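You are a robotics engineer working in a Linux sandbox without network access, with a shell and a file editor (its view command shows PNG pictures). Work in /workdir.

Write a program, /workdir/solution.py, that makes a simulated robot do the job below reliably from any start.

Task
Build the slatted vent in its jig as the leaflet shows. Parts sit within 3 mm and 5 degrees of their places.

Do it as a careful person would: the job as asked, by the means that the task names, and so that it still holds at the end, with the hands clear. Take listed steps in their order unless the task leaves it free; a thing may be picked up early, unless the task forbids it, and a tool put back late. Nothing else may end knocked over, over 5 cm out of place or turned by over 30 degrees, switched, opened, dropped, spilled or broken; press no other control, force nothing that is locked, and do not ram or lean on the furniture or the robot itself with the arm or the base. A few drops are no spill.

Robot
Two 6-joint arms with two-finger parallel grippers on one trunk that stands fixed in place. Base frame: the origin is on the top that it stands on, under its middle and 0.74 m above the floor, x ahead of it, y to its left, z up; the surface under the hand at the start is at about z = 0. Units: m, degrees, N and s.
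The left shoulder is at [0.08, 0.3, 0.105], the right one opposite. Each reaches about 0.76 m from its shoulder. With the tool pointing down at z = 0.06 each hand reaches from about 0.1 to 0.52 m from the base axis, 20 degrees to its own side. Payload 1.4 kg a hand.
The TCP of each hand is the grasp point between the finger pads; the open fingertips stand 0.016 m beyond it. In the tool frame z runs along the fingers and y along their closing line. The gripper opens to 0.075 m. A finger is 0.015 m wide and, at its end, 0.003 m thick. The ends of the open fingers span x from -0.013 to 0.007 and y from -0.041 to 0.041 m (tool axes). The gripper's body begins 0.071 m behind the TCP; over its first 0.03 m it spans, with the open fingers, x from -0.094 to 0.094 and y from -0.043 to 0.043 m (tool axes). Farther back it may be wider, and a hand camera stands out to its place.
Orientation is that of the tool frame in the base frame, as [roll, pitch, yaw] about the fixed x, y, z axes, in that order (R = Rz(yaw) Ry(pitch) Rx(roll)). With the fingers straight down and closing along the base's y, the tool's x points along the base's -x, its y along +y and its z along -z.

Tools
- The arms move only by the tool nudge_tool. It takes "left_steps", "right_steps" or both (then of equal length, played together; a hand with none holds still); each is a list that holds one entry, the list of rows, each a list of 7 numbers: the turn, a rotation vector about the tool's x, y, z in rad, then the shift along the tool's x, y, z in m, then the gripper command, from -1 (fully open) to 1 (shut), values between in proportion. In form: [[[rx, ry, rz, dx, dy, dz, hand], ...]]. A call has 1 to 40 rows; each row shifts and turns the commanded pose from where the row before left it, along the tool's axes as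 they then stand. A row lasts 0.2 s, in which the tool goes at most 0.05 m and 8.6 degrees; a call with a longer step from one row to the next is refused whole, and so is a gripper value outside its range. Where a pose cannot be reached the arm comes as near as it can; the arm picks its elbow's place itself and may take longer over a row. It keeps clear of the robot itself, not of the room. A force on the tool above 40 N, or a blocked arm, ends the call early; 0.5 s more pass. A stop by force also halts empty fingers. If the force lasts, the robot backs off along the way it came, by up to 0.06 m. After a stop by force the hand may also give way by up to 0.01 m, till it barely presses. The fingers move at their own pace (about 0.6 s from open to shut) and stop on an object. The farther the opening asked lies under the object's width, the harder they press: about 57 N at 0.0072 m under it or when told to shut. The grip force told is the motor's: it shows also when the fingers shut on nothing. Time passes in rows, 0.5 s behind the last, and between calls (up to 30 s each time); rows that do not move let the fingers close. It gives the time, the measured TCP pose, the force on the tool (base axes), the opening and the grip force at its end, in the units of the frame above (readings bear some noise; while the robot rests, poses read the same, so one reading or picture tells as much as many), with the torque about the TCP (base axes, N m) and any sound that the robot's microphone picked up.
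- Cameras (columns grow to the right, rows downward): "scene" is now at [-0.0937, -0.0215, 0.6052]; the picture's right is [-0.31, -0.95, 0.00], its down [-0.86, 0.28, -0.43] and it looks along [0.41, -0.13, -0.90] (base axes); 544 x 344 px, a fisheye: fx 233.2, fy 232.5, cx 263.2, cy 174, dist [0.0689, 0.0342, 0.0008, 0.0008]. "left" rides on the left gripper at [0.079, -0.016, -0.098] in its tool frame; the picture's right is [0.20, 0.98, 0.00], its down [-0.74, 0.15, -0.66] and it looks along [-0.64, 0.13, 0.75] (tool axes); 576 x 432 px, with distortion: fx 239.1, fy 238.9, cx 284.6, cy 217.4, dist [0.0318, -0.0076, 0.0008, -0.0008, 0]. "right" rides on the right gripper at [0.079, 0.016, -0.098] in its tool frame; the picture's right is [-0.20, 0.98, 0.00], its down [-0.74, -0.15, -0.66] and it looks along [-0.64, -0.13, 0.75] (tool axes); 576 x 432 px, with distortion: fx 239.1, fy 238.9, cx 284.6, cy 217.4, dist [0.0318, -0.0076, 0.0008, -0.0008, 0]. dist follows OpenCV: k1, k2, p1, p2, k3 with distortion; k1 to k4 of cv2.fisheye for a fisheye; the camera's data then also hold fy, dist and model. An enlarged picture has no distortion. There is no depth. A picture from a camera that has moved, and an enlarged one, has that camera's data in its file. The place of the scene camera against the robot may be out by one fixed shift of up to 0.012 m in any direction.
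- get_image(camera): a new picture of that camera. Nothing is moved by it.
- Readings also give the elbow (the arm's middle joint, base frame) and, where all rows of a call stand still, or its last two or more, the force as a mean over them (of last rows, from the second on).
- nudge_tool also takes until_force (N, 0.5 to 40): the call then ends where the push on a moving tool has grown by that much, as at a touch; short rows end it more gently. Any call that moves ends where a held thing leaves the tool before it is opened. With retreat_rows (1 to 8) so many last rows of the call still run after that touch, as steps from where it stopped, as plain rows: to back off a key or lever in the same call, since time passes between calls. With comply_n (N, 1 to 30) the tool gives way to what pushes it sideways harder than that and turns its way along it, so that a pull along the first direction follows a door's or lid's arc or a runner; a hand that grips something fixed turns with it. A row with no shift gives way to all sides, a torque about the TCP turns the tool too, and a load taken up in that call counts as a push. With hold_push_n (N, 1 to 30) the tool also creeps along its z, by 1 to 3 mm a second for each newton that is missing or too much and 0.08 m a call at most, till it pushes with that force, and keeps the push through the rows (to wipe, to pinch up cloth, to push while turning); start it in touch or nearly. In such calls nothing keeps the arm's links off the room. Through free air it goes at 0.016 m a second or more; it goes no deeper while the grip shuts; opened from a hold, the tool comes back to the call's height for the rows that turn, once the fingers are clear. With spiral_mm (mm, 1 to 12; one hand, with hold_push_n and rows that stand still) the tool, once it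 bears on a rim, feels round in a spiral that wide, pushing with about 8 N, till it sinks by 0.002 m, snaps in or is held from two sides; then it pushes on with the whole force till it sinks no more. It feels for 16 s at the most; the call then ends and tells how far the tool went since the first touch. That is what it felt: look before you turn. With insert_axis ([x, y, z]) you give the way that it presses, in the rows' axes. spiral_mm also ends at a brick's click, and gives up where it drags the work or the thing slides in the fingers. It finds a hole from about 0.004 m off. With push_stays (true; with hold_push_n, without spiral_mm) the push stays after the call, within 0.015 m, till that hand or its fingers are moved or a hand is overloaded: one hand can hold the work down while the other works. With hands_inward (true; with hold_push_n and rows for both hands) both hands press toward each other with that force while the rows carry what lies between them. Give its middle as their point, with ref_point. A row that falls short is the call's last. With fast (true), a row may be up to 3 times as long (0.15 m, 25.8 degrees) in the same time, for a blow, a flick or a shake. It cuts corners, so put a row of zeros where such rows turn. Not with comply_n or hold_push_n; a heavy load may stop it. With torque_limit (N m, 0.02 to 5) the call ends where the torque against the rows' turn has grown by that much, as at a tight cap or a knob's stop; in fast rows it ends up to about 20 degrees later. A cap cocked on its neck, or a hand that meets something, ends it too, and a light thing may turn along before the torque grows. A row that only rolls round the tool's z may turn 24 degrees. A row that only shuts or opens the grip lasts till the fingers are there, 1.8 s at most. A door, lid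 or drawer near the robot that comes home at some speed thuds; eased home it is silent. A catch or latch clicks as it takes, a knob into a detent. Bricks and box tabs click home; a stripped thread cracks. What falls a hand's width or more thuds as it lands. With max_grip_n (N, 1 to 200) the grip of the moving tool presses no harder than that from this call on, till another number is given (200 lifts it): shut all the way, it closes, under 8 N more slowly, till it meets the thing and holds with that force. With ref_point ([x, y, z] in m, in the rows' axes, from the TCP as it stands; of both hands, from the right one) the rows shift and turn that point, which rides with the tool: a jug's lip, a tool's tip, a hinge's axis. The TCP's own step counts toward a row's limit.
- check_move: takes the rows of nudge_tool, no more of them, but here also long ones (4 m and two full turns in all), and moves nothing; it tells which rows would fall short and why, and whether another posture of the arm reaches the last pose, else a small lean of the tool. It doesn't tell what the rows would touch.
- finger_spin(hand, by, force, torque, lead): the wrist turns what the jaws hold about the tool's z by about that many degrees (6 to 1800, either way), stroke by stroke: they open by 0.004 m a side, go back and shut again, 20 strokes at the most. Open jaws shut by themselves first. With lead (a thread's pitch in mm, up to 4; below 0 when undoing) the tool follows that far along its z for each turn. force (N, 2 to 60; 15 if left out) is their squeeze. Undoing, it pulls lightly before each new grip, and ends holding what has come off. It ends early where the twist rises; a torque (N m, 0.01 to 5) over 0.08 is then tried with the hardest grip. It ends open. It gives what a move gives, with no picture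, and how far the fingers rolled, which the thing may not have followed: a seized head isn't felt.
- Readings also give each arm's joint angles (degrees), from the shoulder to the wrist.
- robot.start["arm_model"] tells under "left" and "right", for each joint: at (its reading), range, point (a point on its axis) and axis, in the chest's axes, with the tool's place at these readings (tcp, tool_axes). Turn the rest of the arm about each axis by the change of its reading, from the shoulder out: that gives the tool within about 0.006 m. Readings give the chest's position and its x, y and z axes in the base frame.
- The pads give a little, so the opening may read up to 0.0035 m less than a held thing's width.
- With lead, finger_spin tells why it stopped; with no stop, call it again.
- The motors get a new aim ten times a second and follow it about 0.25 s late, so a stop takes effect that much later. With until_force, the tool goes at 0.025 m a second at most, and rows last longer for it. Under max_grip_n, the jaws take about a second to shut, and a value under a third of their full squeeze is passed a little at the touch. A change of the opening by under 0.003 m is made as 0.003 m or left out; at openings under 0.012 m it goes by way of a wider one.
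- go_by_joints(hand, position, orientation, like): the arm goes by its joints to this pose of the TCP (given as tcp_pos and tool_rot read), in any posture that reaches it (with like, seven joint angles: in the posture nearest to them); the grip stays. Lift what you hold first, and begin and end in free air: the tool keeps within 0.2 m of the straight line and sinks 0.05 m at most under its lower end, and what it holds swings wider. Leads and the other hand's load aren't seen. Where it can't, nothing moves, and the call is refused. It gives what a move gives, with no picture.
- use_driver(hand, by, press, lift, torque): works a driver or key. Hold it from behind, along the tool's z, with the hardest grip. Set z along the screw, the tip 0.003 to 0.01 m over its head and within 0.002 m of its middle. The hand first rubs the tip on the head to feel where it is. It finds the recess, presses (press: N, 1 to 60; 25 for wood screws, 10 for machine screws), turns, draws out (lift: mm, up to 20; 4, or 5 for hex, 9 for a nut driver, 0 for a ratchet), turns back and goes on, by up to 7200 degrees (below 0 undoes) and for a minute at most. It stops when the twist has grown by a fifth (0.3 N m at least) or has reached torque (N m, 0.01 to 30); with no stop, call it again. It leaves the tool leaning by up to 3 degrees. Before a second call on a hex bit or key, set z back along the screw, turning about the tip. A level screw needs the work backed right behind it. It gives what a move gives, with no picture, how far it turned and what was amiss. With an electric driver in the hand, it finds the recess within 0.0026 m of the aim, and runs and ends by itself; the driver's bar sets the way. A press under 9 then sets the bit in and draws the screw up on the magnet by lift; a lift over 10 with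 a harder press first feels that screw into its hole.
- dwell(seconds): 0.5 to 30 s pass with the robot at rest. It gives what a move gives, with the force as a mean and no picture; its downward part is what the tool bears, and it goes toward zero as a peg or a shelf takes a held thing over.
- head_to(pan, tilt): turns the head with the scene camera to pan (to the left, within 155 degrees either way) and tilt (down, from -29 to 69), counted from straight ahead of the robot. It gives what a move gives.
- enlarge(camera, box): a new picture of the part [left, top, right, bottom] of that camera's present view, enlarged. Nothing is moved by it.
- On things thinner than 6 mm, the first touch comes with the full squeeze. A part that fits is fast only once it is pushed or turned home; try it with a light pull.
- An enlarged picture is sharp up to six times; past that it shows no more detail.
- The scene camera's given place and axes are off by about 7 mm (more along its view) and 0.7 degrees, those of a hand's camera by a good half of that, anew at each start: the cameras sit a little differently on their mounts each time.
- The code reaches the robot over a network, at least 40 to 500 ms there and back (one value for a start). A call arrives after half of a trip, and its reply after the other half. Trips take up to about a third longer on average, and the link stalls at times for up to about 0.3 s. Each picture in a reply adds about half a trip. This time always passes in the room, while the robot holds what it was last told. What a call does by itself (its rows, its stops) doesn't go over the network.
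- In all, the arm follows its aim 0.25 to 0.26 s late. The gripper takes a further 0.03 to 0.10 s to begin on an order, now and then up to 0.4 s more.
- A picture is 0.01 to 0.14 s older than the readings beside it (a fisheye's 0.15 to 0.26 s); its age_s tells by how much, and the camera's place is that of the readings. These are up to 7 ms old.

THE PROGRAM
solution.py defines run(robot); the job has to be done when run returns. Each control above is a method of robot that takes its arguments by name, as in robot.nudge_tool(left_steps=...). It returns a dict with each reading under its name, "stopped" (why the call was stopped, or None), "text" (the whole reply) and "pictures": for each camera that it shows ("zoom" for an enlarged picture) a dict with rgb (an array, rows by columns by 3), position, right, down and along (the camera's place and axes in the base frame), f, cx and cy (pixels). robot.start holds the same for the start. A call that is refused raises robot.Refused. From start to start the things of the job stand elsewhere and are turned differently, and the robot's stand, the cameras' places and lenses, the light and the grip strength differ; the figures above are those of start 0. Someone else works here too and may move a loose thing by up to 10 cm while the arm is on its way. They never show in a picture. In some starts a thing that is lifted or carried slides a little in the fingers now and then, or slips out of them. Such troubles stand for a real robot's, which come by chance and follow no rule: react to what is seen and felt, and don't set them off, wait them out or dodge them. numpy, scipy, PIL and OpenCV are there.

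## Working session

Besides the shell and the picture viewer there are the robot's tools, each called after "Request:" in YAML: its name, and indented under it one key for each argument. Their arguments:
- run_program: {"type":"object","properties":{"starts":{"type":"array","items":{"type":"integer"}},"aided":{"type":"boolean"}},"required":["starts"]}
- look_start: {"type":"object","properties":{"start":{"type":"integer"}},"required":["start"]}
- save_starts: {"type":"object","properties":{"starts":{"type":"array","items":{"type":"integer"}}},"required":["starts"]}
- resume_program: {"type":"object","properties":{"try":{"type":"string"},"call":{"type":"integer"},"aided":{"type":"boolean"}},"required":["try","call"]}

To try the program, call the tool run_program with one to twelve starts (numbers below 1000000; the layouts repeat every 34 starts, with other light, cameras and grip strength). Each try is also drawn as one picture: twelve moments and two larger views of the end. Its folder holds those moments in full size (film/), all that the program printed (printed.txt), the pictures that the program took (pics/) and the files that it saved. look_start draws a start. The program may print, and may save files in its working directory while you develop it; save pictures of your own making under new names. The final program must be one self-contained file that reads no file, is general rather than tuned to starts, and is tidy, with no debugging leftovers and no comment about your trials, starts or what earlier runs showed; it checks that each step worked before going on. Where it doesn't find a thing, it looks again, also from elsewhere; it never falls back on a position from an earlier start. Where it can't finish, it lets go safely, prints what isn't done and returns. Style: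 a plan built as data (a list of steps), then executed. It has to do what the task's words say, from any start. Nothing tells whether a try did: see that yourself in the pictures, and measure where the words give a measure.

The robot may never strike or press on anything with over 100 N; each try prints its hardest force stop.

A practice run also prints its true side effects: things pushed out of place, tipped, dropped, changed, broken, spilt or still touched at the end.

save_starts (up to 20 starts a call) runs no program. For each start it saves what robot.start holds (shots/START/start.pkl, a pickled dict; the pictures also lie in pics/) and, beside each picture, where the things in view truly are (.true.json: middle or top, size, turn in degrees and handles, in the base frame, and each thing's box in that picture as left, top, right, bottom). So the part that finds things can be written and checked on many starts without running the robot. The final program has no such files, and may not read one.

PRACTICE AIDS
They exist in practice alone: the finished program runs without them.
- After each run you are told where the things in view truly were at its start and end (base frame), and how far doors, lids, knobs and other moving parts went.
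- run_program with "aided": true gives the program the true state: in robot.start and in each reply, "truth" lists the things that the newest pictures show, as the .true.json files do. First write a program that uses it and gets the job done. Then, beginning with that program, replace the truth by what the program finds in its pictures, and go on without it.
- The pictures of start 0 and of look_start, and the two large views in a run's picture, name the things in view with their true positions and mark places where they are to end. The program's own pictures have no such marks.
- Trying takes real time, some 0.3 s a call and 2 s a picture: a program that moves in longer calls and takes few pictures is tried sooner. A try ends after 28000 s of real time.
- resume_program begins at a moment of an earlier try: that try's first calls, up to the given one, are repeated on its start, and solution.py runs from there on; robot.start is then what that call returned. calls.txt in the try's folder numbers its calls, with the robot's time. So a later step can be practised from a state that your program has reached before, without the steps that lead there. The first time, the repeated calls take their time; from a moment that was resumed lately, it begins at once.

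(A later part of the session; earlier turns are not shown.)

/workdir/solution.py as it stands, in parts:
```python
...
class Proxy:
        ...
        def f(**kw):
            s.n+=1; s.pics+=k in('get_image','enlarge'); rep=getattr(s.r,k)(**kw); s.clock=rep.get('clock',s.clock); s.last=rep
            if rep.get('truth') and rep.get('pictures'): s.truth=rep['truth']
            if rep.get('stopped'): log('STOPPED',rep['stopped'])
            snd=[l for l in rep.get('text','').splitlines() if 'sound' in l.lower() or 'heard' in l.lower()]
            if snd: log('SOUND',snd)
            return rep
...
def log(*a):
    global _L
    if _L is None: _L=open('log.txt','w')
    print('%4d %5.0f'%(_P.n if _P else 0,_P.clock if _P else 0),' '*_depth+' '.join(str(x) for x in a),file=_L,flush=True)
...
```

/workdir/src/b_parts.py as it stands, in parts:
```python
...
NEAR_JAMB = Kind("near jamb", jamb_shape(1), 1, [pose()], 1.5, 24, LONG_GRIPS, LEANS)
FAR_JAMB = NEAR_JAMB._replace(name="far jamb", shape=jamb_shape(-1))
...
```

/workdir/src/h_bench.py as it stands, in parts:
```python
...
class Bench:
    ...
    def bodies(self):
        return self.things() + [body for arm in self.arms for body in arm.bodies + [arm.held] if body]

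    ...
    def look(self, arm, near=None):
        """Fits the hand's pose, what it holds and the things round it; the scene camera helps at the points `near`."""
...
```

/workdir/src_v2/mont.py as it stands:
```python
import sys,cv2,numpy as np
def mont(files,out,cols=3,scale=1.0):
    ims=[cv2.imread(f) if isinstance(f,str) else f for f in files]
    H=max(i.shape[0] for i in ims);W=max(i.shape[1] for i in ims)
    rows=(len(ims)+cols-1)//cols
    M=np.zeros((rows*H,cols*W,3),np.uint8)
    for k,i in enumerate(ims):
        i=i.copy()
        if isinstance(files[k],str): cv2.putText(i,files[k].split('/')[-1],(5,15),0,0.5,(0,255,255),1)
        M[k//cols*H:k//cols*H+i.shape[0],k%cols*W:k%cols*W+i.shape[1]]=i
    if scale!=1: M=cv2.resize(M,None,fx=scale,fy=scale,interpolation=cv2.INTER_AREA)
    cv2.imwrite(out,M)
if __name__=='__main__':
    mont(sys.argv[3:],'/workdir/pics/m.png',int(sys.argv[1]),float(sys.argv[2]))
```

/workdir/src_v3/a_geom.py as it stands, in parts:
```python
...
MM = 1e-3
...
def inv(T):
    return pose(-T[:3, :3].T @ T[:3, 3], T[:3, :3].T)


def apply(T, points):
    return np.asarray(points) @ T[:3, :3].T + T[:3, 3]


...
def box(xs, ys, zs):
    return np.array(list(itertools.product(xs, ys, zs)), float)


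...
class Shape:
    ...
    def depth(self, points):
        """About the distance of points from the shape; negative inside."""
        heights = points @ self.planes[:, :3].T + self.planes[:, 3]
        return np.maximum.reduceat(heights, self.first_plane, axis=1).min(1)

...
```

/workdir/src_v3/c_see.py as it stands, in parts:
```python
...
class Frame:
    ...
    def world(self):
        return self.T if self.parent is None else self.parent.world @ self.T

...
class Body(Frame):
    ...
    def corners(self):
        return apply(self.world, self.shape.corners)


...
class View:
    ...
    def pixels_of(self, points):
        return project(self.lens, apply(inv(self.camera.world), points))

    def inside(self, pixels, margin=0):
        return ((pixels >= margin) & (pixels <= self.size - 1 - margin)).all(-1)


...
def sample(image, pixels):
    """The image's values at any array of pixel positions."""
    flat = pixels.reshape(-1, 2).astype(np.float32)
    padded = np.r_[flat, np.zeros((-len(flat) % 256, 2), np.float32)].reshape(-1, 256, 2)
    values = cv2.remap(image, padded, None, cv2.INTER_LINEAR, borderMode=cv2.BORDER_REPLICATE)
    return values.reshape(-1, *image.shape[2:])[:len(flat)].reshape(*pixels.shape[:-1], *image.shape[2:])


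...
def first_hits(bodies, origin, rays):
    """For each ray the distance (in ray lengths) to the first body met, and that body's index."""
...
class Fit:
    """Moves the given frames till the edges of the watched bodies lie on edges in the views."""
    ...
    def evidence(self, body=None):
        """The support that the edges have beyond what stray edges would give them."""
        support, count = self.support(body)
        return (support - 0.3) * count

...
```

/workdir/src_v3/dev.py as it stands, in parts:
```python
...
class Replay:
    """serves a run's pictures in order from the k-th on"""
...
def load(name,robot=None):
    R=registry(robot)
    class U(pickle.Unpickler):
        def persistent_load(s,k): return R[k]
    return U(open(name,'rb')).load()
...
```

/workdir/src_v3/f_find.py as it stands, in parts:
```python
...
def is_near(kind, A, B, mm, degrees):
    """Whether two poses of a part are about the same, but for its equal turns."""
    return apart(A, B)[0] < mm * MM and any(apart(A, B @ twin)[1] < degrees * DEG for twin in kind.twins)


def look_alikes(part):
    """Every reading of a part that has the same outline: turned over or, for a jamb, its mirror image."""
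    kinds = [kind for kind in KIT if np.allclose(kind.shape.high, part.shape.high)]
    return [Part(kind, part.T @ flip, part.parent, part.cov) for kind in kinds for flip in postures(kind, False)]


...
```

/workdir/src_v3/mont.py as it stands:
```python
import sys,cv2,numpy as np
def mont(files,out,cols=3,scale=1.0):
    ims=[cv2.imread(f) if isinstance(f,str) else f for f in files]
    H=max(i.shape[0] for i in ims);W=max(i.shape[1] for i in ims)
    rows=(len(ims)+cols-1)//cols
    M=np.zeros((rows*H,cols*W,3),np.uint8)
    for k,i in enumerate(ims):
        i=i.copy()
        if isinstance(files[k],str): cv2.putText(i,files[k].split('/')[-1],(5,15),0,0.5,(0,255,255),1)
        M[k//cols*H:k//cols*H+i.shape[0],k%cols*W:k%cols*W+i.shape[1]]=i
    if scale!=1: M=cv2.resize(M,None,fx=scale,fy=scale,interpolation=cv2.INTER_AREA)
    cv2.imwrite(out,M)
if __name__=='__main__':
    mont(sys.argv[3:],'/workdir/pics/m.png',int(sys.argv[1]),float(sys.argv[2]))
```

```bash
cd /workdir && cat src/debug.py src/dev.py && cat /tmp/s5.py /tmp/s6.py /tmp/s3.py; ls runs; ls /tmp/*.py /tmp/*.sh
```

```text
# ---- development only: logging, overlays, checkpoints
import json,pickle,time,os,traceback,io
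np.set_printoptions(precision=2,suppress=True,linewidth=220)
RESUME=None; STOP=None; PICS=True; VERB=False; DROPS={}
#CONFIG
class Proxy:
    def __init__(s,r): s.r=r; s.start=r.start; s.Refused=r.Refused; s.n=0; s.pics=0; s.truth=[]; s.clock=0; s.last=None
    def __getattr__(s,k):
        def f(**kw):
            s.n+=1; s.pics+=k in('get_image','enlarge'); rep=getattr(s.r,k)(**kw); s.clock=rep.get('clock',s.clock); s.last=rep
            if rep.get('truth') and rep.get('pictures'): s.truth=rep['truth']
            if rep.get('stopped'): log('STOPPED',rep['stopped'])
            snd=[l for l in rep.get('text','').splitlines() if 'sound' in l.lower() or 'heard' in l.lower()]
            if snd: log('SOUND',snd)
            return rep
        return f
_T0=time.time(); _P=None; _L=None; _depth=0
def log(*a):
    global _L
    if _L is None: _L=open('log.txt','w')
    print('%4d %5.0f'%(_P.n if _P else 0,_P.clock if _P else 0),' '*_depth+' '.join(str(x) for x in a),file=_L,flush=True)
def s6(d): return '[%5.1f %5.1f %5.1f|%5.2f %5.2f %5.2f]'%(*(d[:3]*1e3),*(d[3:]/DEG))
def registry():
    g=globals(); R={k:v for k,v in g.items() if isinstance(v,(type,Shape,Kind,Holder))}
    for k in KIT: R['shape '+k.name]=k.shape
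    for h in (RACK,BLOCK): R['shape '+h.name]=h.shape
    for nm,L in (('SH',SHELVES),('ST',STAND),('LK',LINK_SHAPES),('FL',FINGERS['left']),('FR',FINGERS['right'])):
        for i,v in enumerate(L): R[nm+str(i)]=v
    R['robot']=_P; R['Refused']=_P.Refused; return R
def save(b,name):
    ids={id(v):k for k,v in registry().items()}
    class P(pickle.Pickler):
        def persistent_id(s,o): return ids.get(id(o))
    P(open(name,'wb')).dump(b)
def load(name):
    R=registry()
    class U(pickle.Unpickler):
        def persistent_load(s,k): return R[k]
    return U(open(name,'rb')).load()
def draw(fit,view,label=''):
    im=np.clip(view.rgb,0,255).astype(np.uint8)[:,:,::-1].copy()
    for e in fit.edges:
        if e.view is not view: continue
        px=project(view.lens,apply(inv(view.camera.world)@e.body.world,e.points)); s=e.support()
        for p,q in zip(px,s): cv2.circle(im,tuple(int(v) for v in np.rint(p*16)),10,(0,255,0) if q>0.3 else (0,0,255),-1,cv2.LINE_AA,4)
    cv2.putText(im,label,(5,15),0,0.5,(0,255,255),1)
    return im
def wrap(cls,name,before=None,after=None,indent=0):
    if not hasattr(cls,name): return
    f=getattr(cls,name)
    def g(self,*a,**k):
        global _depth
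        c=before(self,*a,**k) if before else None
        _depth+=indent
        try: r=f(self,*a,**k)
        except Setback as e:
            if not getattr(e,'told',0): log('SETBACK',e); e.told=1
            raise
        finally: _depth-=indent
        if after: after(self,c,r,*a,**k)
        return r
    setattr(cls,name,g)
_B=None; _STEP=None; _GOAL=None
def to_true(bench):
    y0=min((.05,0,-.05,-.1),key=lambda y:abs(y-bench.jig.T[1,3])); return pose((.312,y0,0))@inv(bench.jig.T)
def truth_of(bench,part):
    c=(to_true(bench)@part.world)[:3,3]
    ts=[t for t in _P.truth if part.name in t['name'] and 'centre' in t]
    if not ts: return ''
    t=min(ts,key=lambda t:np.linalg.norm(t['centre']-c)); return 'est-true %s y%s t%s'%(((c-t['centre'])*1e3).round(1),t.get('yaw'),t.get('tilt'))
def after_look(bench,c,fit,arm,*a,**k):
    m='look %s inn %s sup %.2f/%d'%(arm.hand[0],s6(step_between(c,arm.tool.T)),*fit.support())
    if arm.held:
        m+=' held %.2f/%d %s'%(*fit.support(arm.held),s6(step_between(_HOLD,arm.held.T)) if _HOLD is not None else '')
        if _GOAL is not None and _GOAL.kind is arm.held.kind:
            h=bench.seat(_GOAL); tw=min(arm.held.kind.twins,key=lambda t:apart(h@t,arm.held.world)[1]); W=arm.held.world@inv(tw)
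            if apart(h,W)[0]<0.12: m+=' seat '+s6(np.r_[W[:3,3]-h[:3,3],turn_of(W@inv(h))])
        m+=' '+truth_of(bench,arm.held)
    elif _PART is not None and _PART in fit.watched:
        m+=' part %.2f/%d %s %s'%(*fit.support(_PART),s6(step_between(_HOLD,inv(arm.tool.T)@_PART.world)) if _PART in bench.loose or _PART.is_adrift else '',truth_of(bench,_PART))
    low=[(p.name,)+tuple(np.round(fit.support(p),2)) for p in bench.loose if fit.support(p)[1]>=40 and fit.support(p)[0]<0.38 and p.parent is None]
    log(m); json.dump(_P.truth,open('lk/%04d.json'%_P.n,'w'),default=list)
    if low: log('LOW',[(a,float(b),int(c)) for a,b,c in low])
    if PICS:
        os.makedirs('ov',exist_ok=True)
        for i,v in enumerate(fit.views): cv2.imwrite('ov/%04d_%d.jpg'%(_P.n,i),draw(fit,v,str(_P.n)),[1,88])
_HOLD=None; _PART=None
def tell(s):
    h=s.hold.tool
    return '%s cost %.1f z %s tip %s tilt %s open %.0f short %.0f'%(s.arm.hand,s.cost,h[:3,2].round(2),((h@pose(FINGERTIP))[:3,3]*1e3).round(),s.tilt,s.opening*1e3,s.short*1e3)
def before_pick(b,part,s):
    global _HOLD,_PART
    _HOLD=inv(s.hold.tool); _PART=part
    log('PICK',part.name,'at',(part.world[:3,3]*1e3).round(),'up',part.world[2,:3].round(2),tell(s))
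def before_push(b,part,s,shift):
    global _HOLD,_PART
    _HOLD=inv(s.hold.tool); _PART=part
    log('PUSH',part.name,'at',(part.world[:3,3]*1e3).round(),'by',(shift*1e3).round(),tell(s))
def before_hand(b,place,giver,s):
    global _HOLD,_PART
    _HOLD=inv(s.twin@s.hold.tool); _PART=giver.held
    log('HAND_OVER',(place[:3,3]*1e3).round(),tell(s))
def before_seat(b,st,s):
    global _GOAL,_HOLD
    _GOAL=st; _HOLD=inv(s.hold.tool); log('INSERT' if st.name in STEPS else 'SET_DOWN',(b.bench.seat(st)[:3,3]*1e3).round(),tell(s))
def before_do(b,st):
    global _STEP
    save(b,'state_%d.pkl'%_P.n)
    if st is not _STEP: log('==== STEP',st.name,'real %.0fs'%(time.time()-_T0))
    _STEP=st
_travel=Builder.travel
def travel(b,arm,goal):
    if arm.held and _STEP and _STEP.name in DROPS and goal is not None:
        f=DROPS.pop(_STEP.name)
        if f is None: f=np.random.default_rng([int(abs(v)*1e4) for v in _P.start['left_tcp_pos']]+[_P.n]).random()
        path=np.array([arm.joints]+(b.planner.route(arm,goal) or [arm.joints+1e-3])); d=np.r_[0,np.cumsum(np.abs(np.diff(path,axis=0)).max(1)+1e-9)]
        mid=np.array([np.interp(f*d[-1],d,c) for c in path.T]); arm.go([q for q,e in zip(path[1:],d[1:]) if e<f*d[-1]]+[mid])
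        log('INJECT drop',round(f,2),(arm.held.world[:3,3]*1e3).round()); arm.set_opening(arm.opening+0.014); arm.set_opening(0)
        raise Setback('injected drop')
    _travel(b,arm,goal)
Builder.travel=travel
def force(arm): return 'F%s'%np.round(_P.last[arm.hand+'_force'])
def after_follow(c,part):
    d=step_between(c,part.T)
    if np.abs(d[:3]).max()>2e-3 or np.abs(d[3:]).max()>1.5*DEG: log('SLID',s6(d))
_ff=Bench._follow_load
def _fl(part,views,bodies):
    c=part.T.copy(); _ff(part,views,bodies); after_follow(c,part)
Bench._follow_load=staticmethod(_fl)
def after_view(a,c,v):
    st=_P.start; m=inv(a._pose_in(st))@camera_pose(st['pictures'][a.hand])
    T=camera_pose(v.lens)@inv(m); R=tool_pose(a.hand,a.joints); d=np.r_[T[:3,3]-R[:3,3],step_between(R,T)[3:]]
    if np.abs(d[3:]).max()>0.17*DEG: log('DRIFT',s6(d))
wrap(Arm,'view',None,after_view)
def before_look(b,arm,*a,**k):
    os.makedirs('lk',exist_ok=True); save((b,arm,a,_P.pics,_STEP and _STEP.name),'lk/%04d.pkl'%(_P.n+1)); return arm.tool.T.copy()
wrap(Bench,'look',before_look,after_look)
for nm in ('enter','push_home','back_out'): wrap(Seating,nm,(lambda nm:lambda b,*a,**k:log(nm.upper()))(nm))
wrap(Builder,'pick',before_pick,indent=1)
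wrap(Builder,'push',before_push,indent=1)
wrap(Builder,'hand_over',before_hand,indent=1)
wrap(Builder,'seat',before_seat,indent=1)
wrap(Builder,'advance',before_do)
for nm in ('recover','search','withdraw'): wrap(Builder,nm,(lambda nm:lambda b,*a,**k:log(nm.upper()))(nm),indent=1)
wrap(Planner,'way_for',lambda *a:time.time(),lambda p,c,r,st:time.time()-c>3 and log('planned in %.0fs'%(time.time()-c)))
wrap(Bench,'find_in_seat',lambda b,st,l:st.name in b.seated,lambda b,c,r,st,l:not c and st.name in b.seated and log('FOUND_IN_SEAT',st.name,b.seated[st.name].stand_out))
wrap(Bench,'_fit_in_guides',None,lambda b,c,r,p,st,v:log('presence %.1f'%r))
wrap(Arm,'go',None,lambda s,c,r,path,**k:log('go',s.hand[0],'n',len(path),'miss',(s.joints-path[-1])/DEG))
wrap(Arm,'settle',lambda s,j,*a:(j-s.joints)*s.FINE/DEG,lambda s,c,r,j,f,*a:a or log('settle',c,'left',(j-s.joints)*s.FINE/DEG))
wrap(Arm,'follow',None,lambda s,c,r,path,**k:log('follow miss',(s.joints-path[-1])/DEG,force(s)))
wrap(Arm,'lower',lambda s,q,**k:s.joints.copy(),lambda s,c,r,q,**k:log('lower %.1f mm, short %.1f'%((q-c[1])*s.lever(s.joints)*1e3,(q-s.joints[1])*s.lever(s.joints)*1e3),'others',(s.joints-c)/DEG,force(s)))
wrap(Arm,'send',None,lambda s,c,r,cmds:VERB and log('    send',len(cmds),'cmd-read',(s.command+s.sag-s.joints)/DEG,'read',s.joints/DEG))
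wrap(Arm,'wiggle',None,lambda s,c,r,j,z:log('wiggle',z,force(s)))
wrap(Arm,'set_opening',None,lambda s,c,r,o:log('opening %.1f -> %.1f'%(o*1e3,s.opening*1e3),force(s)))
wrap(Arm,'calibrate_camera',lambda s:s.camera.T.copy(),lambda s,c,r:log('mount',c[:3,3]*1e3,s6(step_between(c,s.camera.T))))
def after_survey(b,c,r,*a,**k):
    miss={k.name:b.missing(k) for k in KIT if b.missing(k)}
    log('SURVEY missing',miss,'jig',b.jig.T[:2,3]*1e3,[(p.name,((to_true(b)@p.world)[:3,3]*1e3).round().tolist(),p.world[2,:3].round(2).tolist(),truth_of(b,p)) for p in b.loose if p.is_adrift])
    save((b,_SURVEY.views),'survey_%d.pkl'%_P.n)
_si=Survey.__init__
def _sn(s,v,m):
    global _SURVEY
    _SURVEY=s; _si(s,v,m)
Survey.__init__=_sn
wrap(Bench,'find_missing',None,after_survey)
wrap(Bench,'check_seated',None,lambda b,c,r,arm,st:(p:=b.seated[st.name]) and log('SEATED',st.name,'out %.1f'%(p.stand_out*1e3),truth_of(b,p),s6(np.r_[(inv(b.jig.T)@p.T)[:3,3]-st.home[:3,3],min((turn_of(inv(b.jig.T)@p.T@t@inv(st.home)) for t in p.kind.twins),key=np.linalg.norm)])))
_run=run
def run(robot):
    global _P,Builder,PLAN
    _P=Proxy(robot)
    if 'random' in DROPS:
        g=np.random.default_rng([int(abs(v)*1e4) for v in robot.start['left_tcp_pos']]); kinds=DROPS.pop('random')
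        for k in g.permutation(len(kinds))[:DROPS.pop('n',2)]: DROPS[g.choice([s.name for s in PLAN if s.kind.name==kinds[k]])]=None
        log('DROPS',DROPS)
    if STOP: PLAN=PLAN[:[s.name for s in PLAN].index(STOP)+1]
    if RESUME:
        b=load(RESUME); _P.n=int(RESUME.split('_')[-1][:-4]); b.troubles=(Setback,robot.Refused,np.linalg.LinAlgError); b.prepare=lambda:b.__dict__.pop('prepare'); cls=Builder; Builder=lambda r:b
        globals()['BuilderClass']=cls
    try: _run(_P)
    except Exception as e:
        log(traceback.format_exc()); print('FAILED',_STEP and _STEP.name,repr(e))
    log('END real %.0fs'%(time.time()-_T0))
import glob,pickle,json,sys,time,os
for f in sorted(glob.glob('/workdir/src/[a-z]_*.py')):
    exec(compile(open(f).read(),f,'exec'),globals())
sys.path.insert(0,'/workdir/src')
from mont import mont
np.set_printoptions(precision=2,suppress=True,linewidth=200)
def draw(fit,view,scale=1,label=''):
    im=np.clip(view.rgb,0,255).astype(np.uint8)[:,:,::-1].copy()
    if scale!=1: im=cv2.resize(im,None,fx=scale,fy=scale,interpolation=cv2.INTER_CUBIC)
    for e in fit.edges:
        if e.view is not view: continue
        px=project(view.lens,apply(inv(view.camera.world)@e.body.world,e.points)); s=e.support()
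        for p,q in zip(px,s):
            cv2.circle(im,tuple(np.rint(((p+0.5)*scale-0.5)*16).astype(int)),16,(0,255,0) if q>0.3 else (0,0,255),-1,cv2.LINE_AA,4)
    cv2.putText(im,label,(5,15),0,0.5,(0,255,255),1)
    return im
def s6(d): return '[%6.2f %6.2f %6.2f | %5.2f %5.2f %5.2f]'%(*(d[:3]*1e3),*(d[3:]/DEG))
def rectify(view,T,xs,ys,ppm=8):
    X,Y=np.meshgrid(np.arange(xs[0],xs[1],1/ppm),np.arange(ys[1],ys[0],-1/ppm))
    P=np.stack([X,Y,0*X],-1)*MM
    px=project(view.lens,apply(inv(view.camera.world)@T,P))
    im=(np.clip(sample(view.rgb,px),0,255)*view.inside(px)[...,None]).astype(np.uint8)[:,:,::-1].copy()
    for x in range(int(np.ceil(xs[0])),int(xs[1])):
        u=int((x-xs[0])*ppm); cv2.line(im,(u,0),(u,10 if x%5==0 else 4),(255,255,255),1)
        if x%10==0: cv2.putText(im,str(x),(u-10,24),0,0.4,(255,255,255),1)
    for y in range(int(np.ceil(ys[0])),int(ys[1])):
        v=int((ys[1]-y)*ppm); cv2.line(im,(0,v),(10 if y%5==0 else 4,v),(255,255,255),1)
        if y%10==0: cv2.putText(im,str(y),(12,v+4),0,0.4,(255,255,255),1)
    return im
from PIL import Image
def picture(png):
    d=json.load(open(png[:-4]+'.json')); d={k:(np.array(v) if isinstance(v,list) else v) for k,v in d.items()}
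    d['rgb']=np.array(Image.open(png).convert('RGB')); return d
def run_pics(run):
    return [f for f in sorted(glob.glob(glob.glob(f'/workdir/runs/{run}')[0]+'/pics/*.png'),key=lambda f:int(os.path.basename(f).split('_')[0])) if not os.path.basename(f).startswith('000')]
class Replay:
    """serves a run's pictures in order from the k-th on"""
    def __init__(s,run,k=0): s.files=run_pics(run); s.k=k; s.start=None
    def _next(s):
        f=s.files[s.k]; s.k+=1; return {'pictures':{os.path.basename(f)[:-4].split('_')[1]:picture(f)}}
    def get_image(s,**k): return s._next()
    def enlarge(s,**k): return s._next()
    def head_to(s,**k): pass
    def dwell(s,**k): pass
def registry(robot):
    g=globals(); R={k:v for k,v in g.items() if isinstance(v,(type,Shape,Kind,Holder))}
    for k in KIT: R['shape '+k.name]=k.shape
    for h in (RACK,BLOCK): R['shape '+h.name]=h.shape
    for nm,L in (('SH',SHELVES),('ST',STAND),('LK',LINK_SHAPES),('FL',FINGERS['left']),('FR',FINGERS['right'])):
        for i,v in enumerate(L): R[nm+str(i)]=v
    R['robot']=robot; R['Refused']=RuntimeError; return R
def load(name,robot=None):
    R=registry(robot)
    class U(pickle.Unpickler):
        def persistent_load(s,k): return R[k]
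    return U(open(name,'rb')).load()
def pic_index(run,call):
    """index in run_pics of the picture of that call"""
    n=[int(l.split()[0]) for l in open(glob.glob(f'/workdir/runs/{run}')[0]+'/calls.txt') if l.split()[-1] in('get_image','enlarge')]
    return n.index(call)
def wire(im,view,shape,T,col=(0,255,255),scale=1):
    for s in shape.solids:
        for a,b,*_ in s.edges:
            p=view.pixels_of(apply(T,np.array([a,b])))
            cv2.line(im,*[tuple(np.rint(((q+.5)*scale-.5)*16).astype(int).tolist()) for q in p],col,1,cv2.LINE_AA,4)
exec(open('/workdir/src/dev.py').read())
for a in sys.argv[2:]:
    run,call=a.split(':'); B,views=load(f'/workdir/runs/{run}/survey_{call}.pkl'); B.mistaken=[]
    kind=[k for k in KIT if k.name==sys.argv[1]][0]
    B.loose=[p for p in B.loose if p.kind is not kind]
    S=Survey(views,[]); S.keep_to_bench(B.jig); known=B.bodies(); size=kind.shape.size_in(pose())
    for x,y,yaw in S.footprints([kind.shape.colour],size,0,known,6):
        T=pose((x,y,size[2]/2))@rot('z',yaw); g=Part(kind,T,cov=on_a_top(T,4,3))
        f=Fit(views,[g],known+[g],[g]).run((14,5),search=True); print(a,'%.0f %.0f %.0f'%(x*1e3,y*1e3,yaw),'sup %.2f/%d'%f.support(),g.T[:3,3]*1e3,end=' | ')
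        for o in look_alikes(g):
            f=Fit(views,[o],known+[o],[o]).run((4,)); print(o.name[0],int(o.T[2,2]),'%.2f/%d %.0f'%(*f.support(),f.evidence()),S.fills(o,known),end='; ')
        print()
    m=S._masks([kind.shape.colour],known); cv2.imwrite('pics/m.png',np.hstack([np.uint8(np.clip(x,0,1)*255) for x in m[1:]]))
exec(open('/workdir/src/dev.py').read())
import re
def table(views,part,others):
    fits=[Fit(views,[o],others+[o],[o]).run((4,)) for o in look_alikes(part)]
    S=np.array([f.support() for f in fits]); sc=(S[:,0]-0.65*S[:,0].max())*S[:,1]
    true=[i for i,f in enumerate(fits) if f.watched[0].kind is part.kind and is_near(part.kind,f.watched[0].T,part.T,10,20)][0]
    rest=np.delete(np.arange(len(sc)),true); j=rest[np.argmax(sc[rest])]; o=fits[j].watched[0]
    return '%.0f/%.0f%s'%(sc[true],sc[j],'u' if (o.T[2,2]<0) else '')
for run in sys.argv[1:]:
    d=f'/workdir/runs/{run}'; L=open(d+'/log.txt').read().splitlines()
    B,views=load(sorted(glob.glob(d+'/survey_*.pkl'),key=lambda f:int(f.split('_')[-1][:-4]))[0])
    out=[p.name[0]+p.name.split()[1][0]+':'+table(views,p,[b for b in B.bodies() if b is not p]) for p in B.loose if p.kind in (NEAR_JAMB,FAR_JAMB,LONG_FACING,SHORT_FACING)]
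    out.append('|')
    for i,l in enumerate(L):
        if ' PICK ' in l and ('jamb' in l or 'facing' in l):
            c=int([m for m in L[i:] if ' look ' in m][0].split()[0]); b,arm,a,pics,st=load(d+'/lk/%04d.pkl'%c)
            arm.robot=b.robot=Replay(run,pics); fit=b.look(arm)
            xyz=np.array([float(v) for v in re.findall(r'-?\d+\.',l[l.index('['):l.index(']')])])*MM
            p=min(b.loose,key=lambda p:np.linalg.norm(p.world[:3,3]-xyz))
            out.append(p.name[0]+p.name.split()[1][0]+':'+table(fit.views,p,[x for x in b.bodies() if x is not p]))
    print(run,' '.join(out),flush=True)
exec(open('/workdir/src/dev.py').read())
# replay surveys: forget adrift + given kinds, and search again
for a in sys.argv[1:]:
    run,call=a.split(':'); B,views=load(f'/workdir/runs/{run}/survey_{call}.pkl'); B.mistaken=[]
    y0=min((.05,0,-.05,-.1),key=lambda y:abs(y-B.jig.T[1,3])); tt=pose((.312,y0,0))@inv(B.jig.T)
    B.loose=[p for p in B.loose if p.parent or not (p.is_adrift or p.kind is BOARD)]
    S=Survey(views,[]); S.keep_to_bench(B.jig); t=time.time(); n=len(B.loose); B._find_holder=lambda *a:0; B.find_missing(S)
    print(a,'%.0fs'%(time.time()-t),[(p.name,p.is_adrift,((tt@p.T)[:3,3]*1e3).round().tolist(),p.T[2,:3].round(2).tolist()) for p in B.loose[n:]])
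    if a.endswith('266'):
        P=Planner(B)
        for p in B.loose[n:]:
            print([(t.arm.hand,round(t.cost,1)) for t in P._takes(p,resting_holds(p),3)]); t=time.time(); w=P.way_to_rake([p]); print(w and (w.cost,w.legs[0].shift*1e3),time.time()-t)
001_start0
003_start0
004_start0
005_start0
006_start0
007_start0
007_start1
009_start2
010_start10
010_start11
010_start13
010_start16
010_start18
010_start4
011_start3
012_start3
013_start3
014_start3
015_start3
016_start2
016_start5
016_start6
016_start7
017_start2
017_start5
017_start6
018_start0
018_start1
018_start10
018_start12
018_start13
018_start14
018_start15
018_start16
018_start4
018_start6
018_start7
018_start8
019_start10
019_start3
020_start0
020_start1
020_start12
020_start14
020_start15
020_start16
020_start17
020_start18
020_start4
020_start6
020_start7
020_start9
021_start10
021_start11
021_start13
021_start16
021_start17
021_start18
021_start19
021_start2
021_start3
021_start4
021_start5
021_start8
/tmp/ba.py
/tmp/e.py
/tmp/e1.py
/tmp/f.sh
/tmp/f1.py
/tmp/fb.py
/tmp/g.sh
/tmp/h1.py
/tmp/h2.py
/tmp/h3.py
/tmp/h4.py
/tmp/h5.py
/tmp/h6.py
/tmp/m.py
/tmp/mv.py
/tmp/r1.py
/tmp/r2.py
/tmp/s1.py
/tmp/s2.py
/tmp/s3.py
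/tmp/s4.py
/tmp/s5.py
/tmp/s6.py
/tmp/seq.py
/tmp/slips.py
/tmp/st.py
/tmp/t1.py
/tmp/t10.py
/tmp/t11.py
/tmp/t12.py
/tmp/t13.py
/tmp/t14.py
/tmp/t15.py
/tmp/t16.py
/tmp/t17.py
/tmp/t2.py
/tmp/t20.py
/tmp/t21.py
/tmp/t3.py
/tmp/t4.py
/tmp/t5.py
/tmp/t6.py
/tmp/t7.py
/tmp/t8.py
/tmp/t9.py
/tmp/v.py
```

```bash
cd /workdir && ls runs/021_start2/survey_*; cat /tmp/s4.py; cat /tmp/v.py; cat ev; cat /tmp/g.sh
```

```text
runs/021_start2/survey_23.pkl
runs/021_start2/survey_344.pkl
runs/021_start2/survey_38.pkl
runs/021_start2/survey_65.pkl
runs/021_start2/survey_671.pkl
runs/021_start2/survey_69.pkl
# s4.py run:call:x,y ... crop of the survey view that is nearest to the point, with the wires of adrift parts
exec(open('/workdir/src/dev.py').read())
out=[]
for a in sys.argv[1:]:
    run,call,xy=a.split(':'); B,views=load(f'/workdir/runs/{run}/survey_{call}.pkl'); P=np.array([[*map(float,xy.split(',')),10]])*MM
    v=min(views,key=lambda v:np.abs(v.pixels_of(P)-v.size/2).max()); c=v.pixels_of(P)[0]
    S=3; im=cv2.resize(np.clip(v.rgb,0,255).astype(np.uint8)[:,:,::-1],None,fx=S,fy=S,interpolation=cv2.INTER_CUBIC)
    for p in B.loose:
        if p.is_adrift: wire(im,v,p.shape,p.world,(0,255,255),S)
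    im=cv2.getRectSubPix(im,(560,560),tuple(c*S))
    cv2.putText(im,a,(4,14),0,0.5,(0,255,255),1)
    cv2.imwrite(f'/tmp/s_{len(out)}.png',im); out.append(f'/tmp/s_{len(out)}.png')
os.system('python3 /workdir/src/mont.py %d 1 '%min(3,len(out))+' '.join(out))
# v.py out-size run call view x0 y0 x1 y1 ...
exec(open('/workdir/src/dev.py').read())
def crop(run,call,box_,W=500):
    f=run_pics(run)[pic_index(run,call)]; im=cv2.imread(f)
    if box_: im=im[box_[1]:box_[3],box_[0]:box_[2]]
    s=W/max(im.shape[:2]); im=cv2.resize(im,None,fx=s,fy=s,interpolation=cv2.INTER_CUBIC); out=np.zeros((W,W,3),np.uint8); out[:im.shape[0],:im.shape[1]]=im
    cv2.putText(out,str(call),(4,14),0,0.5,(0,255,255),1); return out
if __name__=='__main__':
    run=sys.argv[1]; ims=[]
    for a in sys.argv[2:]:
        v=[int(x) for x in a.split(',')]; ims.append(crop(run,v[0],v[1:]))
    while len(ims)%3 and len(ims)>3: ims.append(ims[0]*0)
    cv2.imwrite('/workdir/pics/m.png',np.vstack([np.hstack(ims[i:i+3]) for i in range(0,len(ims),3)]))
#!/usr/bin/env python3
# unusual events per run, and the true final errors
import sys,glob,re,json,os
import numpy as np
for a in sys.argv[1:]:
  for d in sorted(glob.glob(f'/workdir/runs/{a}*')):
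    if not os.path.exists(d+'/log.txt'): continue
    steps=[]; cur=None; end=''
    for l in open(d+'/log.txt'):
        w=l.split()
        if len(w)<3 or not w[0].isdigit():
            if 'Error' in l: end+=l.strip()[:100]
            continue
        if w[2]=='====': cur=dict(n=w[0],name=l.split('STEP ')[1].split(' real')[0],ENTER=0,follow=0,wiggle=0,BACK_OUT=0,look=0,x=[]); steps.append(cur); continue
        if w[2]=='END': end+=' '.join(w)
        if not cur: continue
        if w[2] in cur: cur[w[2]]+=1
        t=None
        if w[2] in ('SETBACK',): t=w[0]+':'+' '.join(w[3:])[:60]
        if w[2] in ('SOUND','SET_DOWN','PUSH','INJECT','FOUND_IN_SEAT','HAND_OVER','DRIFT'): t=w[0]+':'+w[2]
        if w[2]=='SLID':
            v=[float(x) for x in re.findall(r'-?\d+\.\d+',l[l.index('['):])]; t='slid%.0f/%.0f'%(np.linalg.norm(v[:3]),np.linalg.norm(v[3:]))
        if w[2]=='SURVEY' and 'missing {}' not in l: t=w[0]+':'+l[l.index('missing'):l.index('}')+1]
        if w[2]=='SEATED':
            o=float(l.split(' out ')[1].split()[0])
            if o>2: t='out%.1f'%o
        if t and (not cur['x'] or cur['x'][-1].split(':',1)[-1]!=t.split(':',1)[-1]): cur['x'].append(t)
    out=[]
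    for s in steps:
        x=list(s['x'])[:9]
        if s['ENTER']>1 or s['wiggle']>1 or s['follow']>7: x.insert(0,'e%d f%d w%d'%(s['ENTER'],s['follow'],s['wiggle']))
        if x: out.append('[%s@%s %s]'%(s['name'].replace('facing','F').replace('end board','B').replace('dowel','D'),s['n'],' '.join(x)))
    print(d.split('/')[-1],end,' '.join(out))
g() { awk -v a=$2 -v b=$3 '$1>=a && $1<=b' runs/$1/log.txt | grep -v " settle\|DRIFT${4:+\\|$4}" | sed 's/look \(.\) inn \[[^]]*\] sup [0-9./]* /\1 /; s/others \[[^]]*\]//; s/^ *\([0-9]*\) *[0-9]* */\1 /; s/  */ /g; s/\[ /[/g; s/n [0-9] miss \[[^]]*\]//; s/miss \[[^]]*\]//' | cut -c1-${W:-200}; }
```

```bash
cd /workdir && cat > /tmp/j1.py <<'E'
exec(open('/workdir/src/dev.py').read())
ims=[]
for run in sys.argv[1:]:
    d=f'/workdir/runs/{run}'
    B,views=load(sorted(glob.glob(d+'/survey_*.pkl'),key=lambda f:int(f.split('_')[-1][:-4]))[0])
    for p in B.loose:
        if p.kind in (NEAR_JAMB,FAR_JAMB):
            v=max(views,key=lambda v:v.inside(v.pixels_of(p.corners())).sum())
            px=v.pixels_of(p.corners()); c=px.mean(0); 
            im=np.clip(v.rgb,0,255).astype(np.uint8)[:,:,::-1].copy()
            im=cv2.getRectSubPix(im,(440,440),tuple(map(float,c)))
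            cv2.putText(im,run+' '+p.name,(5,15),0,0.5,(0,255,255),1); ims.append(im)
print(views[0].rgb.shape)
while len(ims)%4: ims.append(ims[0]*0)
cv2.imwrite('pics/m.png',np.vstack([np.hstack(ims[i:i+4]) for i in range(0,len(ims),4)]))
E
python3 /tmp/j1.py 021_start2 021_start3 021_start4 021_start5 021_start8 021_start10
```

```text
(544, 544, 3)
```

View /workdir/pics/m.png

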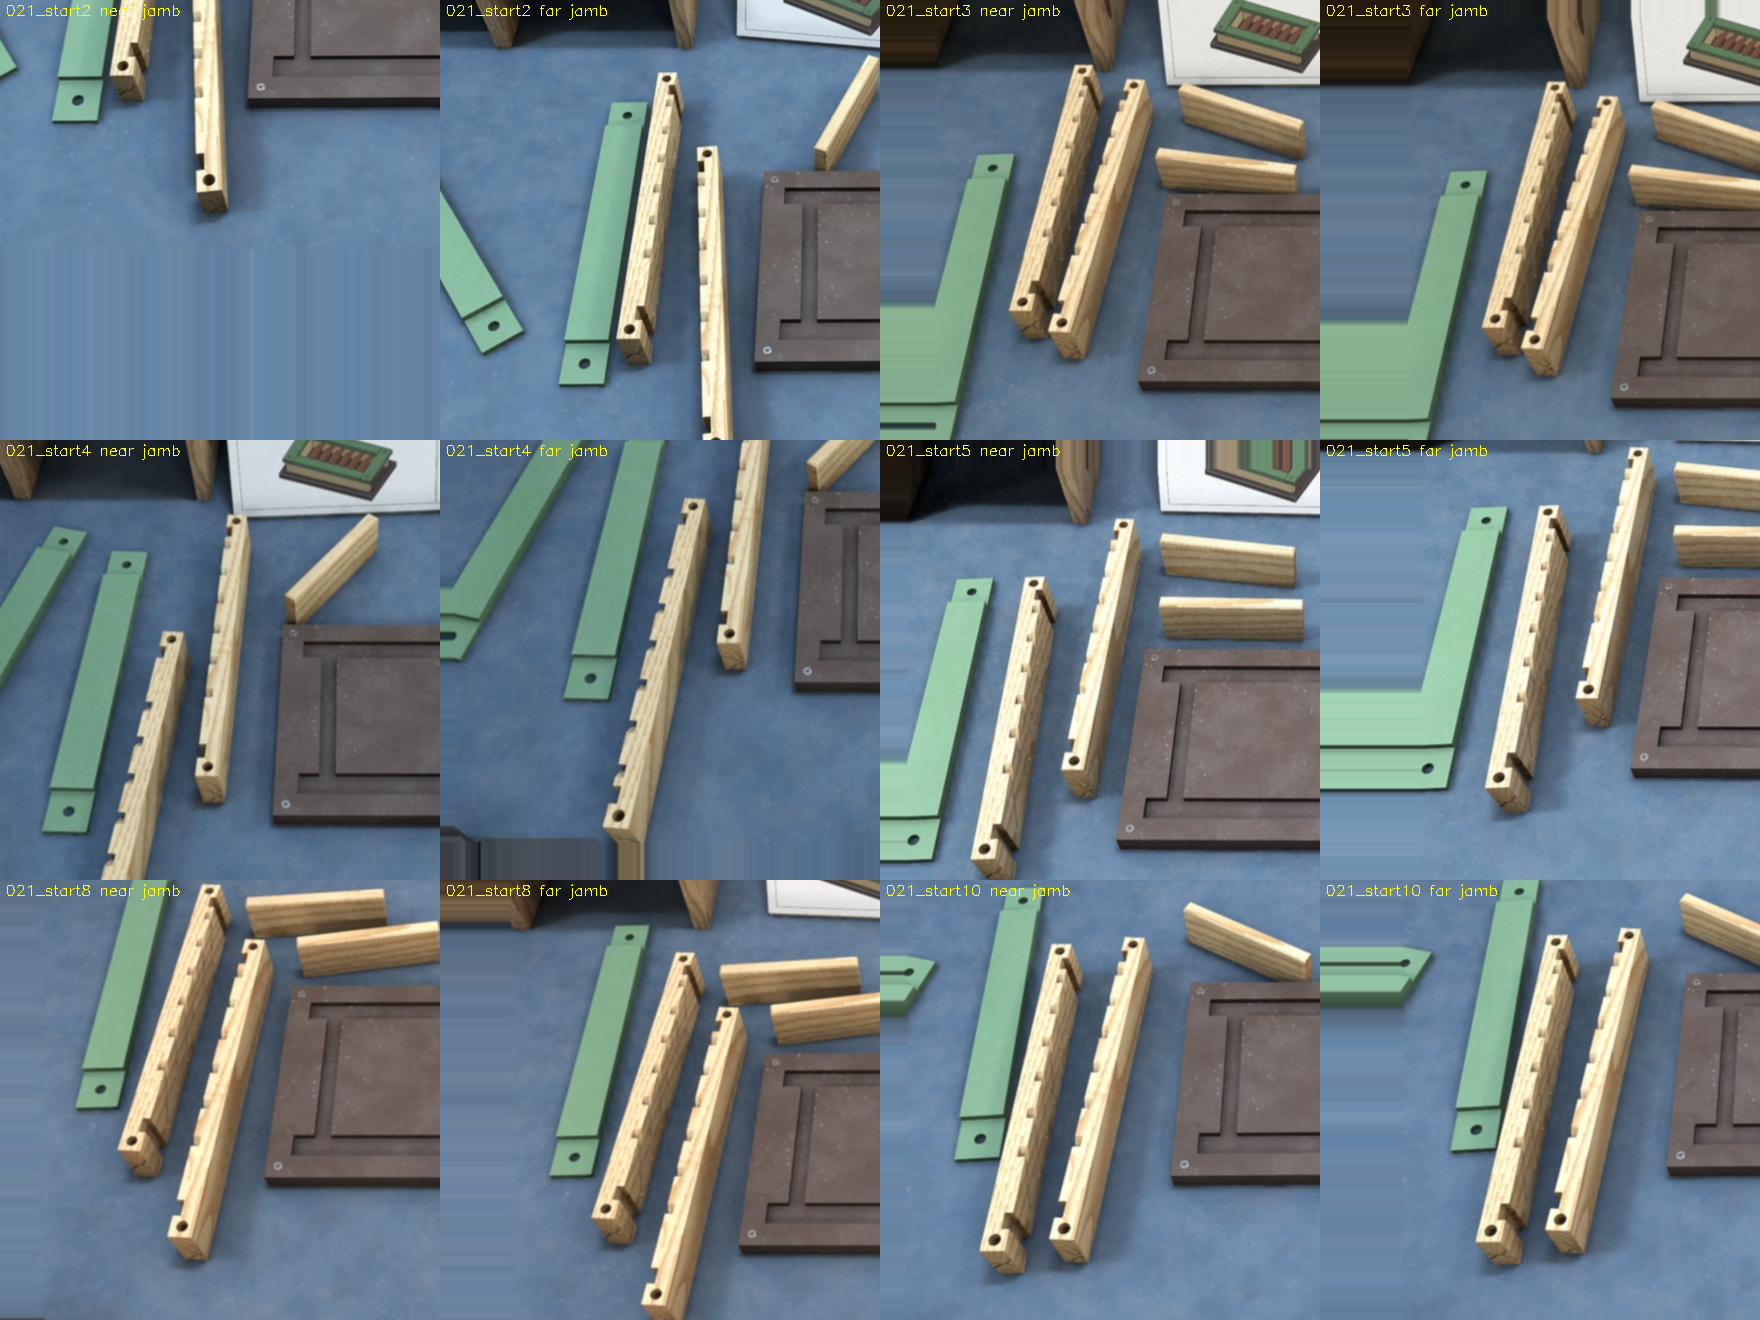

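```bash
cd /workdir && cat > /tmp/s7.py <<'E'
exec(open('/workdir/src/dev.py').read())
import re,functools
@functools.cache
def faces(shape):
    out=[]
    rims=shape.points[shape.is_rim].reshape(-1,12,3)
    for axis,sign in itertools.product(range(3),(-1,1)):
        spans=[np.arange(l+0.75*MM,h,1.5*MM) for l,h in zip(shape.low,shape.high)]
        spans[axis]=[(shape.high if sign>0 else shape.low)[axis]]
        P=box(*spans); n=np.eye(3)[axis]*sign
        open_=shape.depth(P-n*0.3*MM)>0
        for r in rims: open_|=np.linalg.norm(P-r.mean(0),axis=1)<np.linalg.norm(r[0]-r.mean(0))
        out.append((P,n,open_))
    return out
def shade(views,part,others):
    total=0
    for v in views:
        eye=v.camera.world[:3,3]; L=np.log(v.rgb.mean(2)+12)
        for P,n,o in faces(part.shape):
            W=apply(part.world,P); rays=W-eye; px=v.pixels_of(W); d=np.linalg.norm(rays,axis=1)
            area=-(rays@(part.world[:3,:3]@n))/d**3*(1.5*MM*v.lens['f'])**2
            ok=(area>0.05)&v.inside(px,2)&(apply(inv(v.camera.world),W)[:,2]>0.03)
            if not (ok&o).any(): continue
            ok[ok]=first_hits(others,eye,rays[ok])[0]>1
            if not (ok&o).any() or not (ok&~o).any(): continue
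            val=sample(L,px[ok]); oo=o[ok]; w=np.minimum(area[ok],2)
            dark=np.median(val[~oo])-val
            total+=(w*np.clip(dark/0.2,-1,1)*(oo-oo.mean())).sum()
    return total
def table(views,part,others):
    fits=[Fit(views,[o],others+[o],[o]).run((4,)) for o in look_alikes(part)]
    ev=np.array([f.evidence() for f in fits]); sh=np.array([shade(views,f.watched[0],others) for f in fits])
    true=[i for i,f in enumerate(fits) if f.watched[0].kind is part.kind and is_near(part.kind,f.watched[0].T,part.T,10,20)][0]
    rest=np.delete(np.arange(len(ev)),true)
    return 'e%.0f/%.0f s%.0f/%.0f'%(ev[true],ev[rest].max(),sh[true],sh[rest].max())
for run in sys.argv[1:]:
    d=f'/workdir/runs/{run}'; L=open(d+'/log.txt').read().splitlines()
    B,views=load(sorted(glob.glob(d+'/survey_*.pkl'),key=lambda f:int(f.split('_')[-1][:-4]))[0])
    out=[p.name[0]+p.name.split()[1][0]+':'+table(views,p,[b for b in B.bodies() if b is not p]) for p in B.loose if p.kind in (NEAR_JAMB,FAR_JAMB)]
    out.append('|')
    for i,l in enumerate(L):
        if ' PICK ' in l and ('jamb' in l):
            c=int([m for m in L[i:] if ' look ' in m][0].split()[0]); b,arm,a,pics,st=load(d+'/lk/%04d.pkl'%c)
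            arm.robot=b.robot=Replay(run,pics); fit=b.look(arm)
            xyz=np.array([float(v) for v in re.findall(r'-?\d+\.',l[l.index('['):l.index(']')])])*MM
            p=min(b.loose,key=lambda p:np.linalg.norm(p.world[:3,3]-xyz))
            out.append(p.name[0]+p.name.split()[1][0]+':'+table(fit.views,p,[x for x in b.bodies() if x is not p]))
    print(run,'  '.join(out),flush=True)
E
(python3 /tmp/s7.py $(ls runs | grep ^020) > /tmp/o1.txt 2>&1 &) ; python3 /tmp/s7.py $(ls runs | grep ^021); sleep 5; cat /tmp/o1.txt
```

```text
021_start10 nj:e254/221 s672/501  fj:e290/250 s1187/1084  |  nj:e79/77 s282/198  fj:e77/78 s153/88
021_start11 nj:e276/240 s702/510  fj:e299/246 s1168/839  |  nj:e91/98 s313/211  nj:e85/90 s278/224  fj:e89/97 s220/103
021_start13 nj:e310/271 s736/533  fj:e319/255 s1282/1196  |  nj:e87/115 s300/210  nj:e79/115 s256/185  fj:e94/102 s186/105  fj:e47/49 s-49/-11  fj:e85/93 s364/204
021_start16 nj:e312/264 s672/498  fj:e128/109 s189/134  |  nj:e82/80 s321/219  fj:e78/90 s220/147
021_start17 nj:e245/204 s616/478  fj:e298/240 s789/1070  |  nj:e50/48 s267/194  fj:e94/93 s197/112
021_start18 nj:e258/220 s664/504  fj:e321/280 s1200/918  |  nj:e87/86 s299/202  fj:e128/131 s171/116
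021_start19 nj:e184/167 s517/368  fj:e304/264 s1457/1181  |  nj:e72/69 s306/213  fj:e77/75 s161/108
021_start2 nj:e45/45 s11/42  fj:e187/174 s567/449  |  nj:e6/14 s3/61  nj:e75/69 s279/227  fj:e92/92 s131/83
021_start3 nj:e269/227 s600/464  fj:e268/214 s668/844  |  nj:e65/61 s312/222  fj:e94/96 s225/109
021_start4 nj:e137/124 s372/283  fj:e256/213 s766/521  |  nj:e69/86 s262/208  fj:e100/100 s283/180
021_start5 nj:e246/202 s543/424  fj:e281/237 s1027/944  |  nj:e67/64 s291/225  fj:e79/66 s218/115
021_start8 nj:e262/227 s712/536  fj:e268/219 s1083/1046  |  nj:e86/86 s310/207  fj:e100/107 s218/129
020_start0 nj:e370/254 s2301/933  fj:e334/264 s1598/1239  |  nj:e106/111 s266/164  nj:e57/74 s283/195  fj:e111/113 s212/97
020_start1 nj:e269/231 s697/537  fj:e254/208 s1048/1079  |  nj:e95/101 s309/215  fj:e102/107 s232/124
020_start12 nj:e156/149 s417/290  fj:e195/190 s658/473  |  nj:e79/79 s271/210  fj:e78/82 s314/238
020_start14 nj:e241/205 s675/509  fj:e334/275 s1447/1054  |  nj:e75/81 s304/224  fj:e96/98 s222/125
020_start15 nj:e287/251 s691/508  fj:e284/226 s717/1078  |  nj:e76/79 s255/184  fj:e97/103 s186/100
020_start16 nj:e312/263 s673/492  fj:e129/109 s190/135  |  nj:e81/79 s319/204  fj:e77/90 s215/143
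020_start17 nj:e244/203 s622/490  fj:e293/240 s804/1052  |  nj:e53/51 s276/199  fj:e71/64 s180/115
020_start18 nj:e253/216 s654/498  fj:e319/280 s1204/919  |  nj:e88/87 s306/192  fj:e82/89 s161/108
020_start4 nj:e137/124 s373/283  fj:e256/214 s766/521  |  nj:e68/88 s247/204  fj:e98/94 s287/177
020_start6 nj:e177/132 s773/358  fj:e253/231 s729/606  |  nj:e76/62 s179/128  fj:e95/98 s157/79
020_start7 nj:e226/189 s577/433  fj:e339/278 s1498/1164  |  nj:e55/53 s302/201  fj:e113/116 s252/137
020_start9 nj:e284/246 s672/509  fj:e280/236 s563/876  |  nj:e74/83 s290/216  fj:e90/98 s135/98
```

```bash
cd /workdir && sed -i 's/            W=apply(part.world,P); rays/            if (part.world[:3,:3]@n)[2]<0.7: continue\n            W=apply(part.world,P); rays/' /tmp/s7.py && (python3 /tmp/s7.py $(ls runs | grep ^020) > /tmp/o1.txt 2>&1 &) ; python3 /tmp/s7.py $(ls runs | grep ^021); sleep 5; cat /tmp/o1.txt
```

```text
021_start10 nj:e254/221 s672/501  fj:e290/250 s721/514  |  nj:e79/77 s282/198  fj:e77/78 s166/93
021_start11 nj:e276/240 s702/510  fj:e299/246 s611/426  |  nj:e91/98 s313/211  nj:e85/90 s278/224  fj:e89/97 s237/123
021_start13 nj:e310/271 s736/533  fj:e319/255 s632/441  |  nj:e87/115 s300/210  nj:e79/115 s256/185  fj:e94/102 s191/109  fj:e47/49 s-49/-11  fj:e85/93 s309/219
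021_start16 nj:e312/264 s672/498  fj:e128/109 s189/134  |  nj:e82/80 s321/219  fj:e78/90 s220/147
021_start17 nj:e245/204 s616/478  fj:e298/240 s656/466  |  nj:e50/48 s267/194  fj:e94/93 s207/112
021_start18 nj:e258/220 s664/504  fj:e321/280 s678/490  |  nj:e87/86 s299/202  fj:e128/131 s171/116
021_start19 nj:e184/167 s517/368  fj:e304/264 s781/543  |  nj:e72/69 s306/213  fj:e77/75 s169/110
021_start2 nj:e45/45 s-13/42  fj:e187/174 s462/342  |  nj:e6/14 s3/61  nj:e75/69 s279/227  fj:e92/92 s134/87
021_start3 nj:e269/227 s600/464  fj:e268/214 s592/432  |  nj:e65/61 s312/222  fj:e94/96 s233/117
021_start4 nj:e137/124 s372/283  fj:e256/213 s766/521  |  nj:e69/86 s262/208  fj:e100/100 s283/180
021_start5 nj:e246/202 s543/424  fj:e281/237 s664/492  |  nj:e67/64 s291/225  fj:e79/66 s236/120
021_start8 nj:e262/227 s712/536  fj:e268/219 s630/457  |  nj:e86/86 s310/207  fj:e100/107 s229/139
020_start0 nj:e370/254 s761/499  fj:e334/264 s653/458  |  nj:e106/111 s263/168  nj:e57/74 s283/195  fj:e111/113 s216/97
020_start1 nj:e269/231 s697/537  fj:e254/208 s667/476  |  nj:e95/101 s309/215  fj:e102/107 s242/134
020_start12 nj:e156/149 s417/290  fj:e195/190 s486/359  |  nj:e79/79 s271/210  fj:e78/82 s293/247
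020_start14 nj:e241/205 s675/509  fj:e334/275 s658/466  |  nj:e75/81 s304/224  fj:e96/98 s232/135
020_start15 nj:e287/251 s691/508  fj:e284/226 s646/458  |  nj:e76/79 s255/184  fj:e97/103 s203/116
020_start16 nj:e312/263 s673/492  fj:e129/109 s190/135  |  nj:e81/79 s319/204  fj:e77/90 s215/143
020_start17 nj:e244/203 s622/490  fj:e293/240 s655/468  |  nj:e53/51 s276/199  fj:e71/64 s198/118
020_start18 nj:e253/216 s654/498  fj:e319/280 s677/495  |  nj:e88/87 s306/192  fj:e82/89 s161/108
020_start4 nj:e137/124 s373/283  fj:e256/214 s766/521  |  nj:e68/88 s247/204  fj:e98/94 s287/177
020_start6 nj:e177/132 s396/263  fj:e253/231 s659/492  |  nj:e76/62 s179/128  fj:e95/98 s164/82
020_start7 nj:e226/189 s577/433  fj:e339/278 s703/500  |  nj:e55/53 s302/201  fj:e113/116 s258/138
020_start9 nj:e284/246 s672/509  fj:e280/236 s611/446  |  nj:e74/83 s290/216  fj:e90/98 s140/101
```

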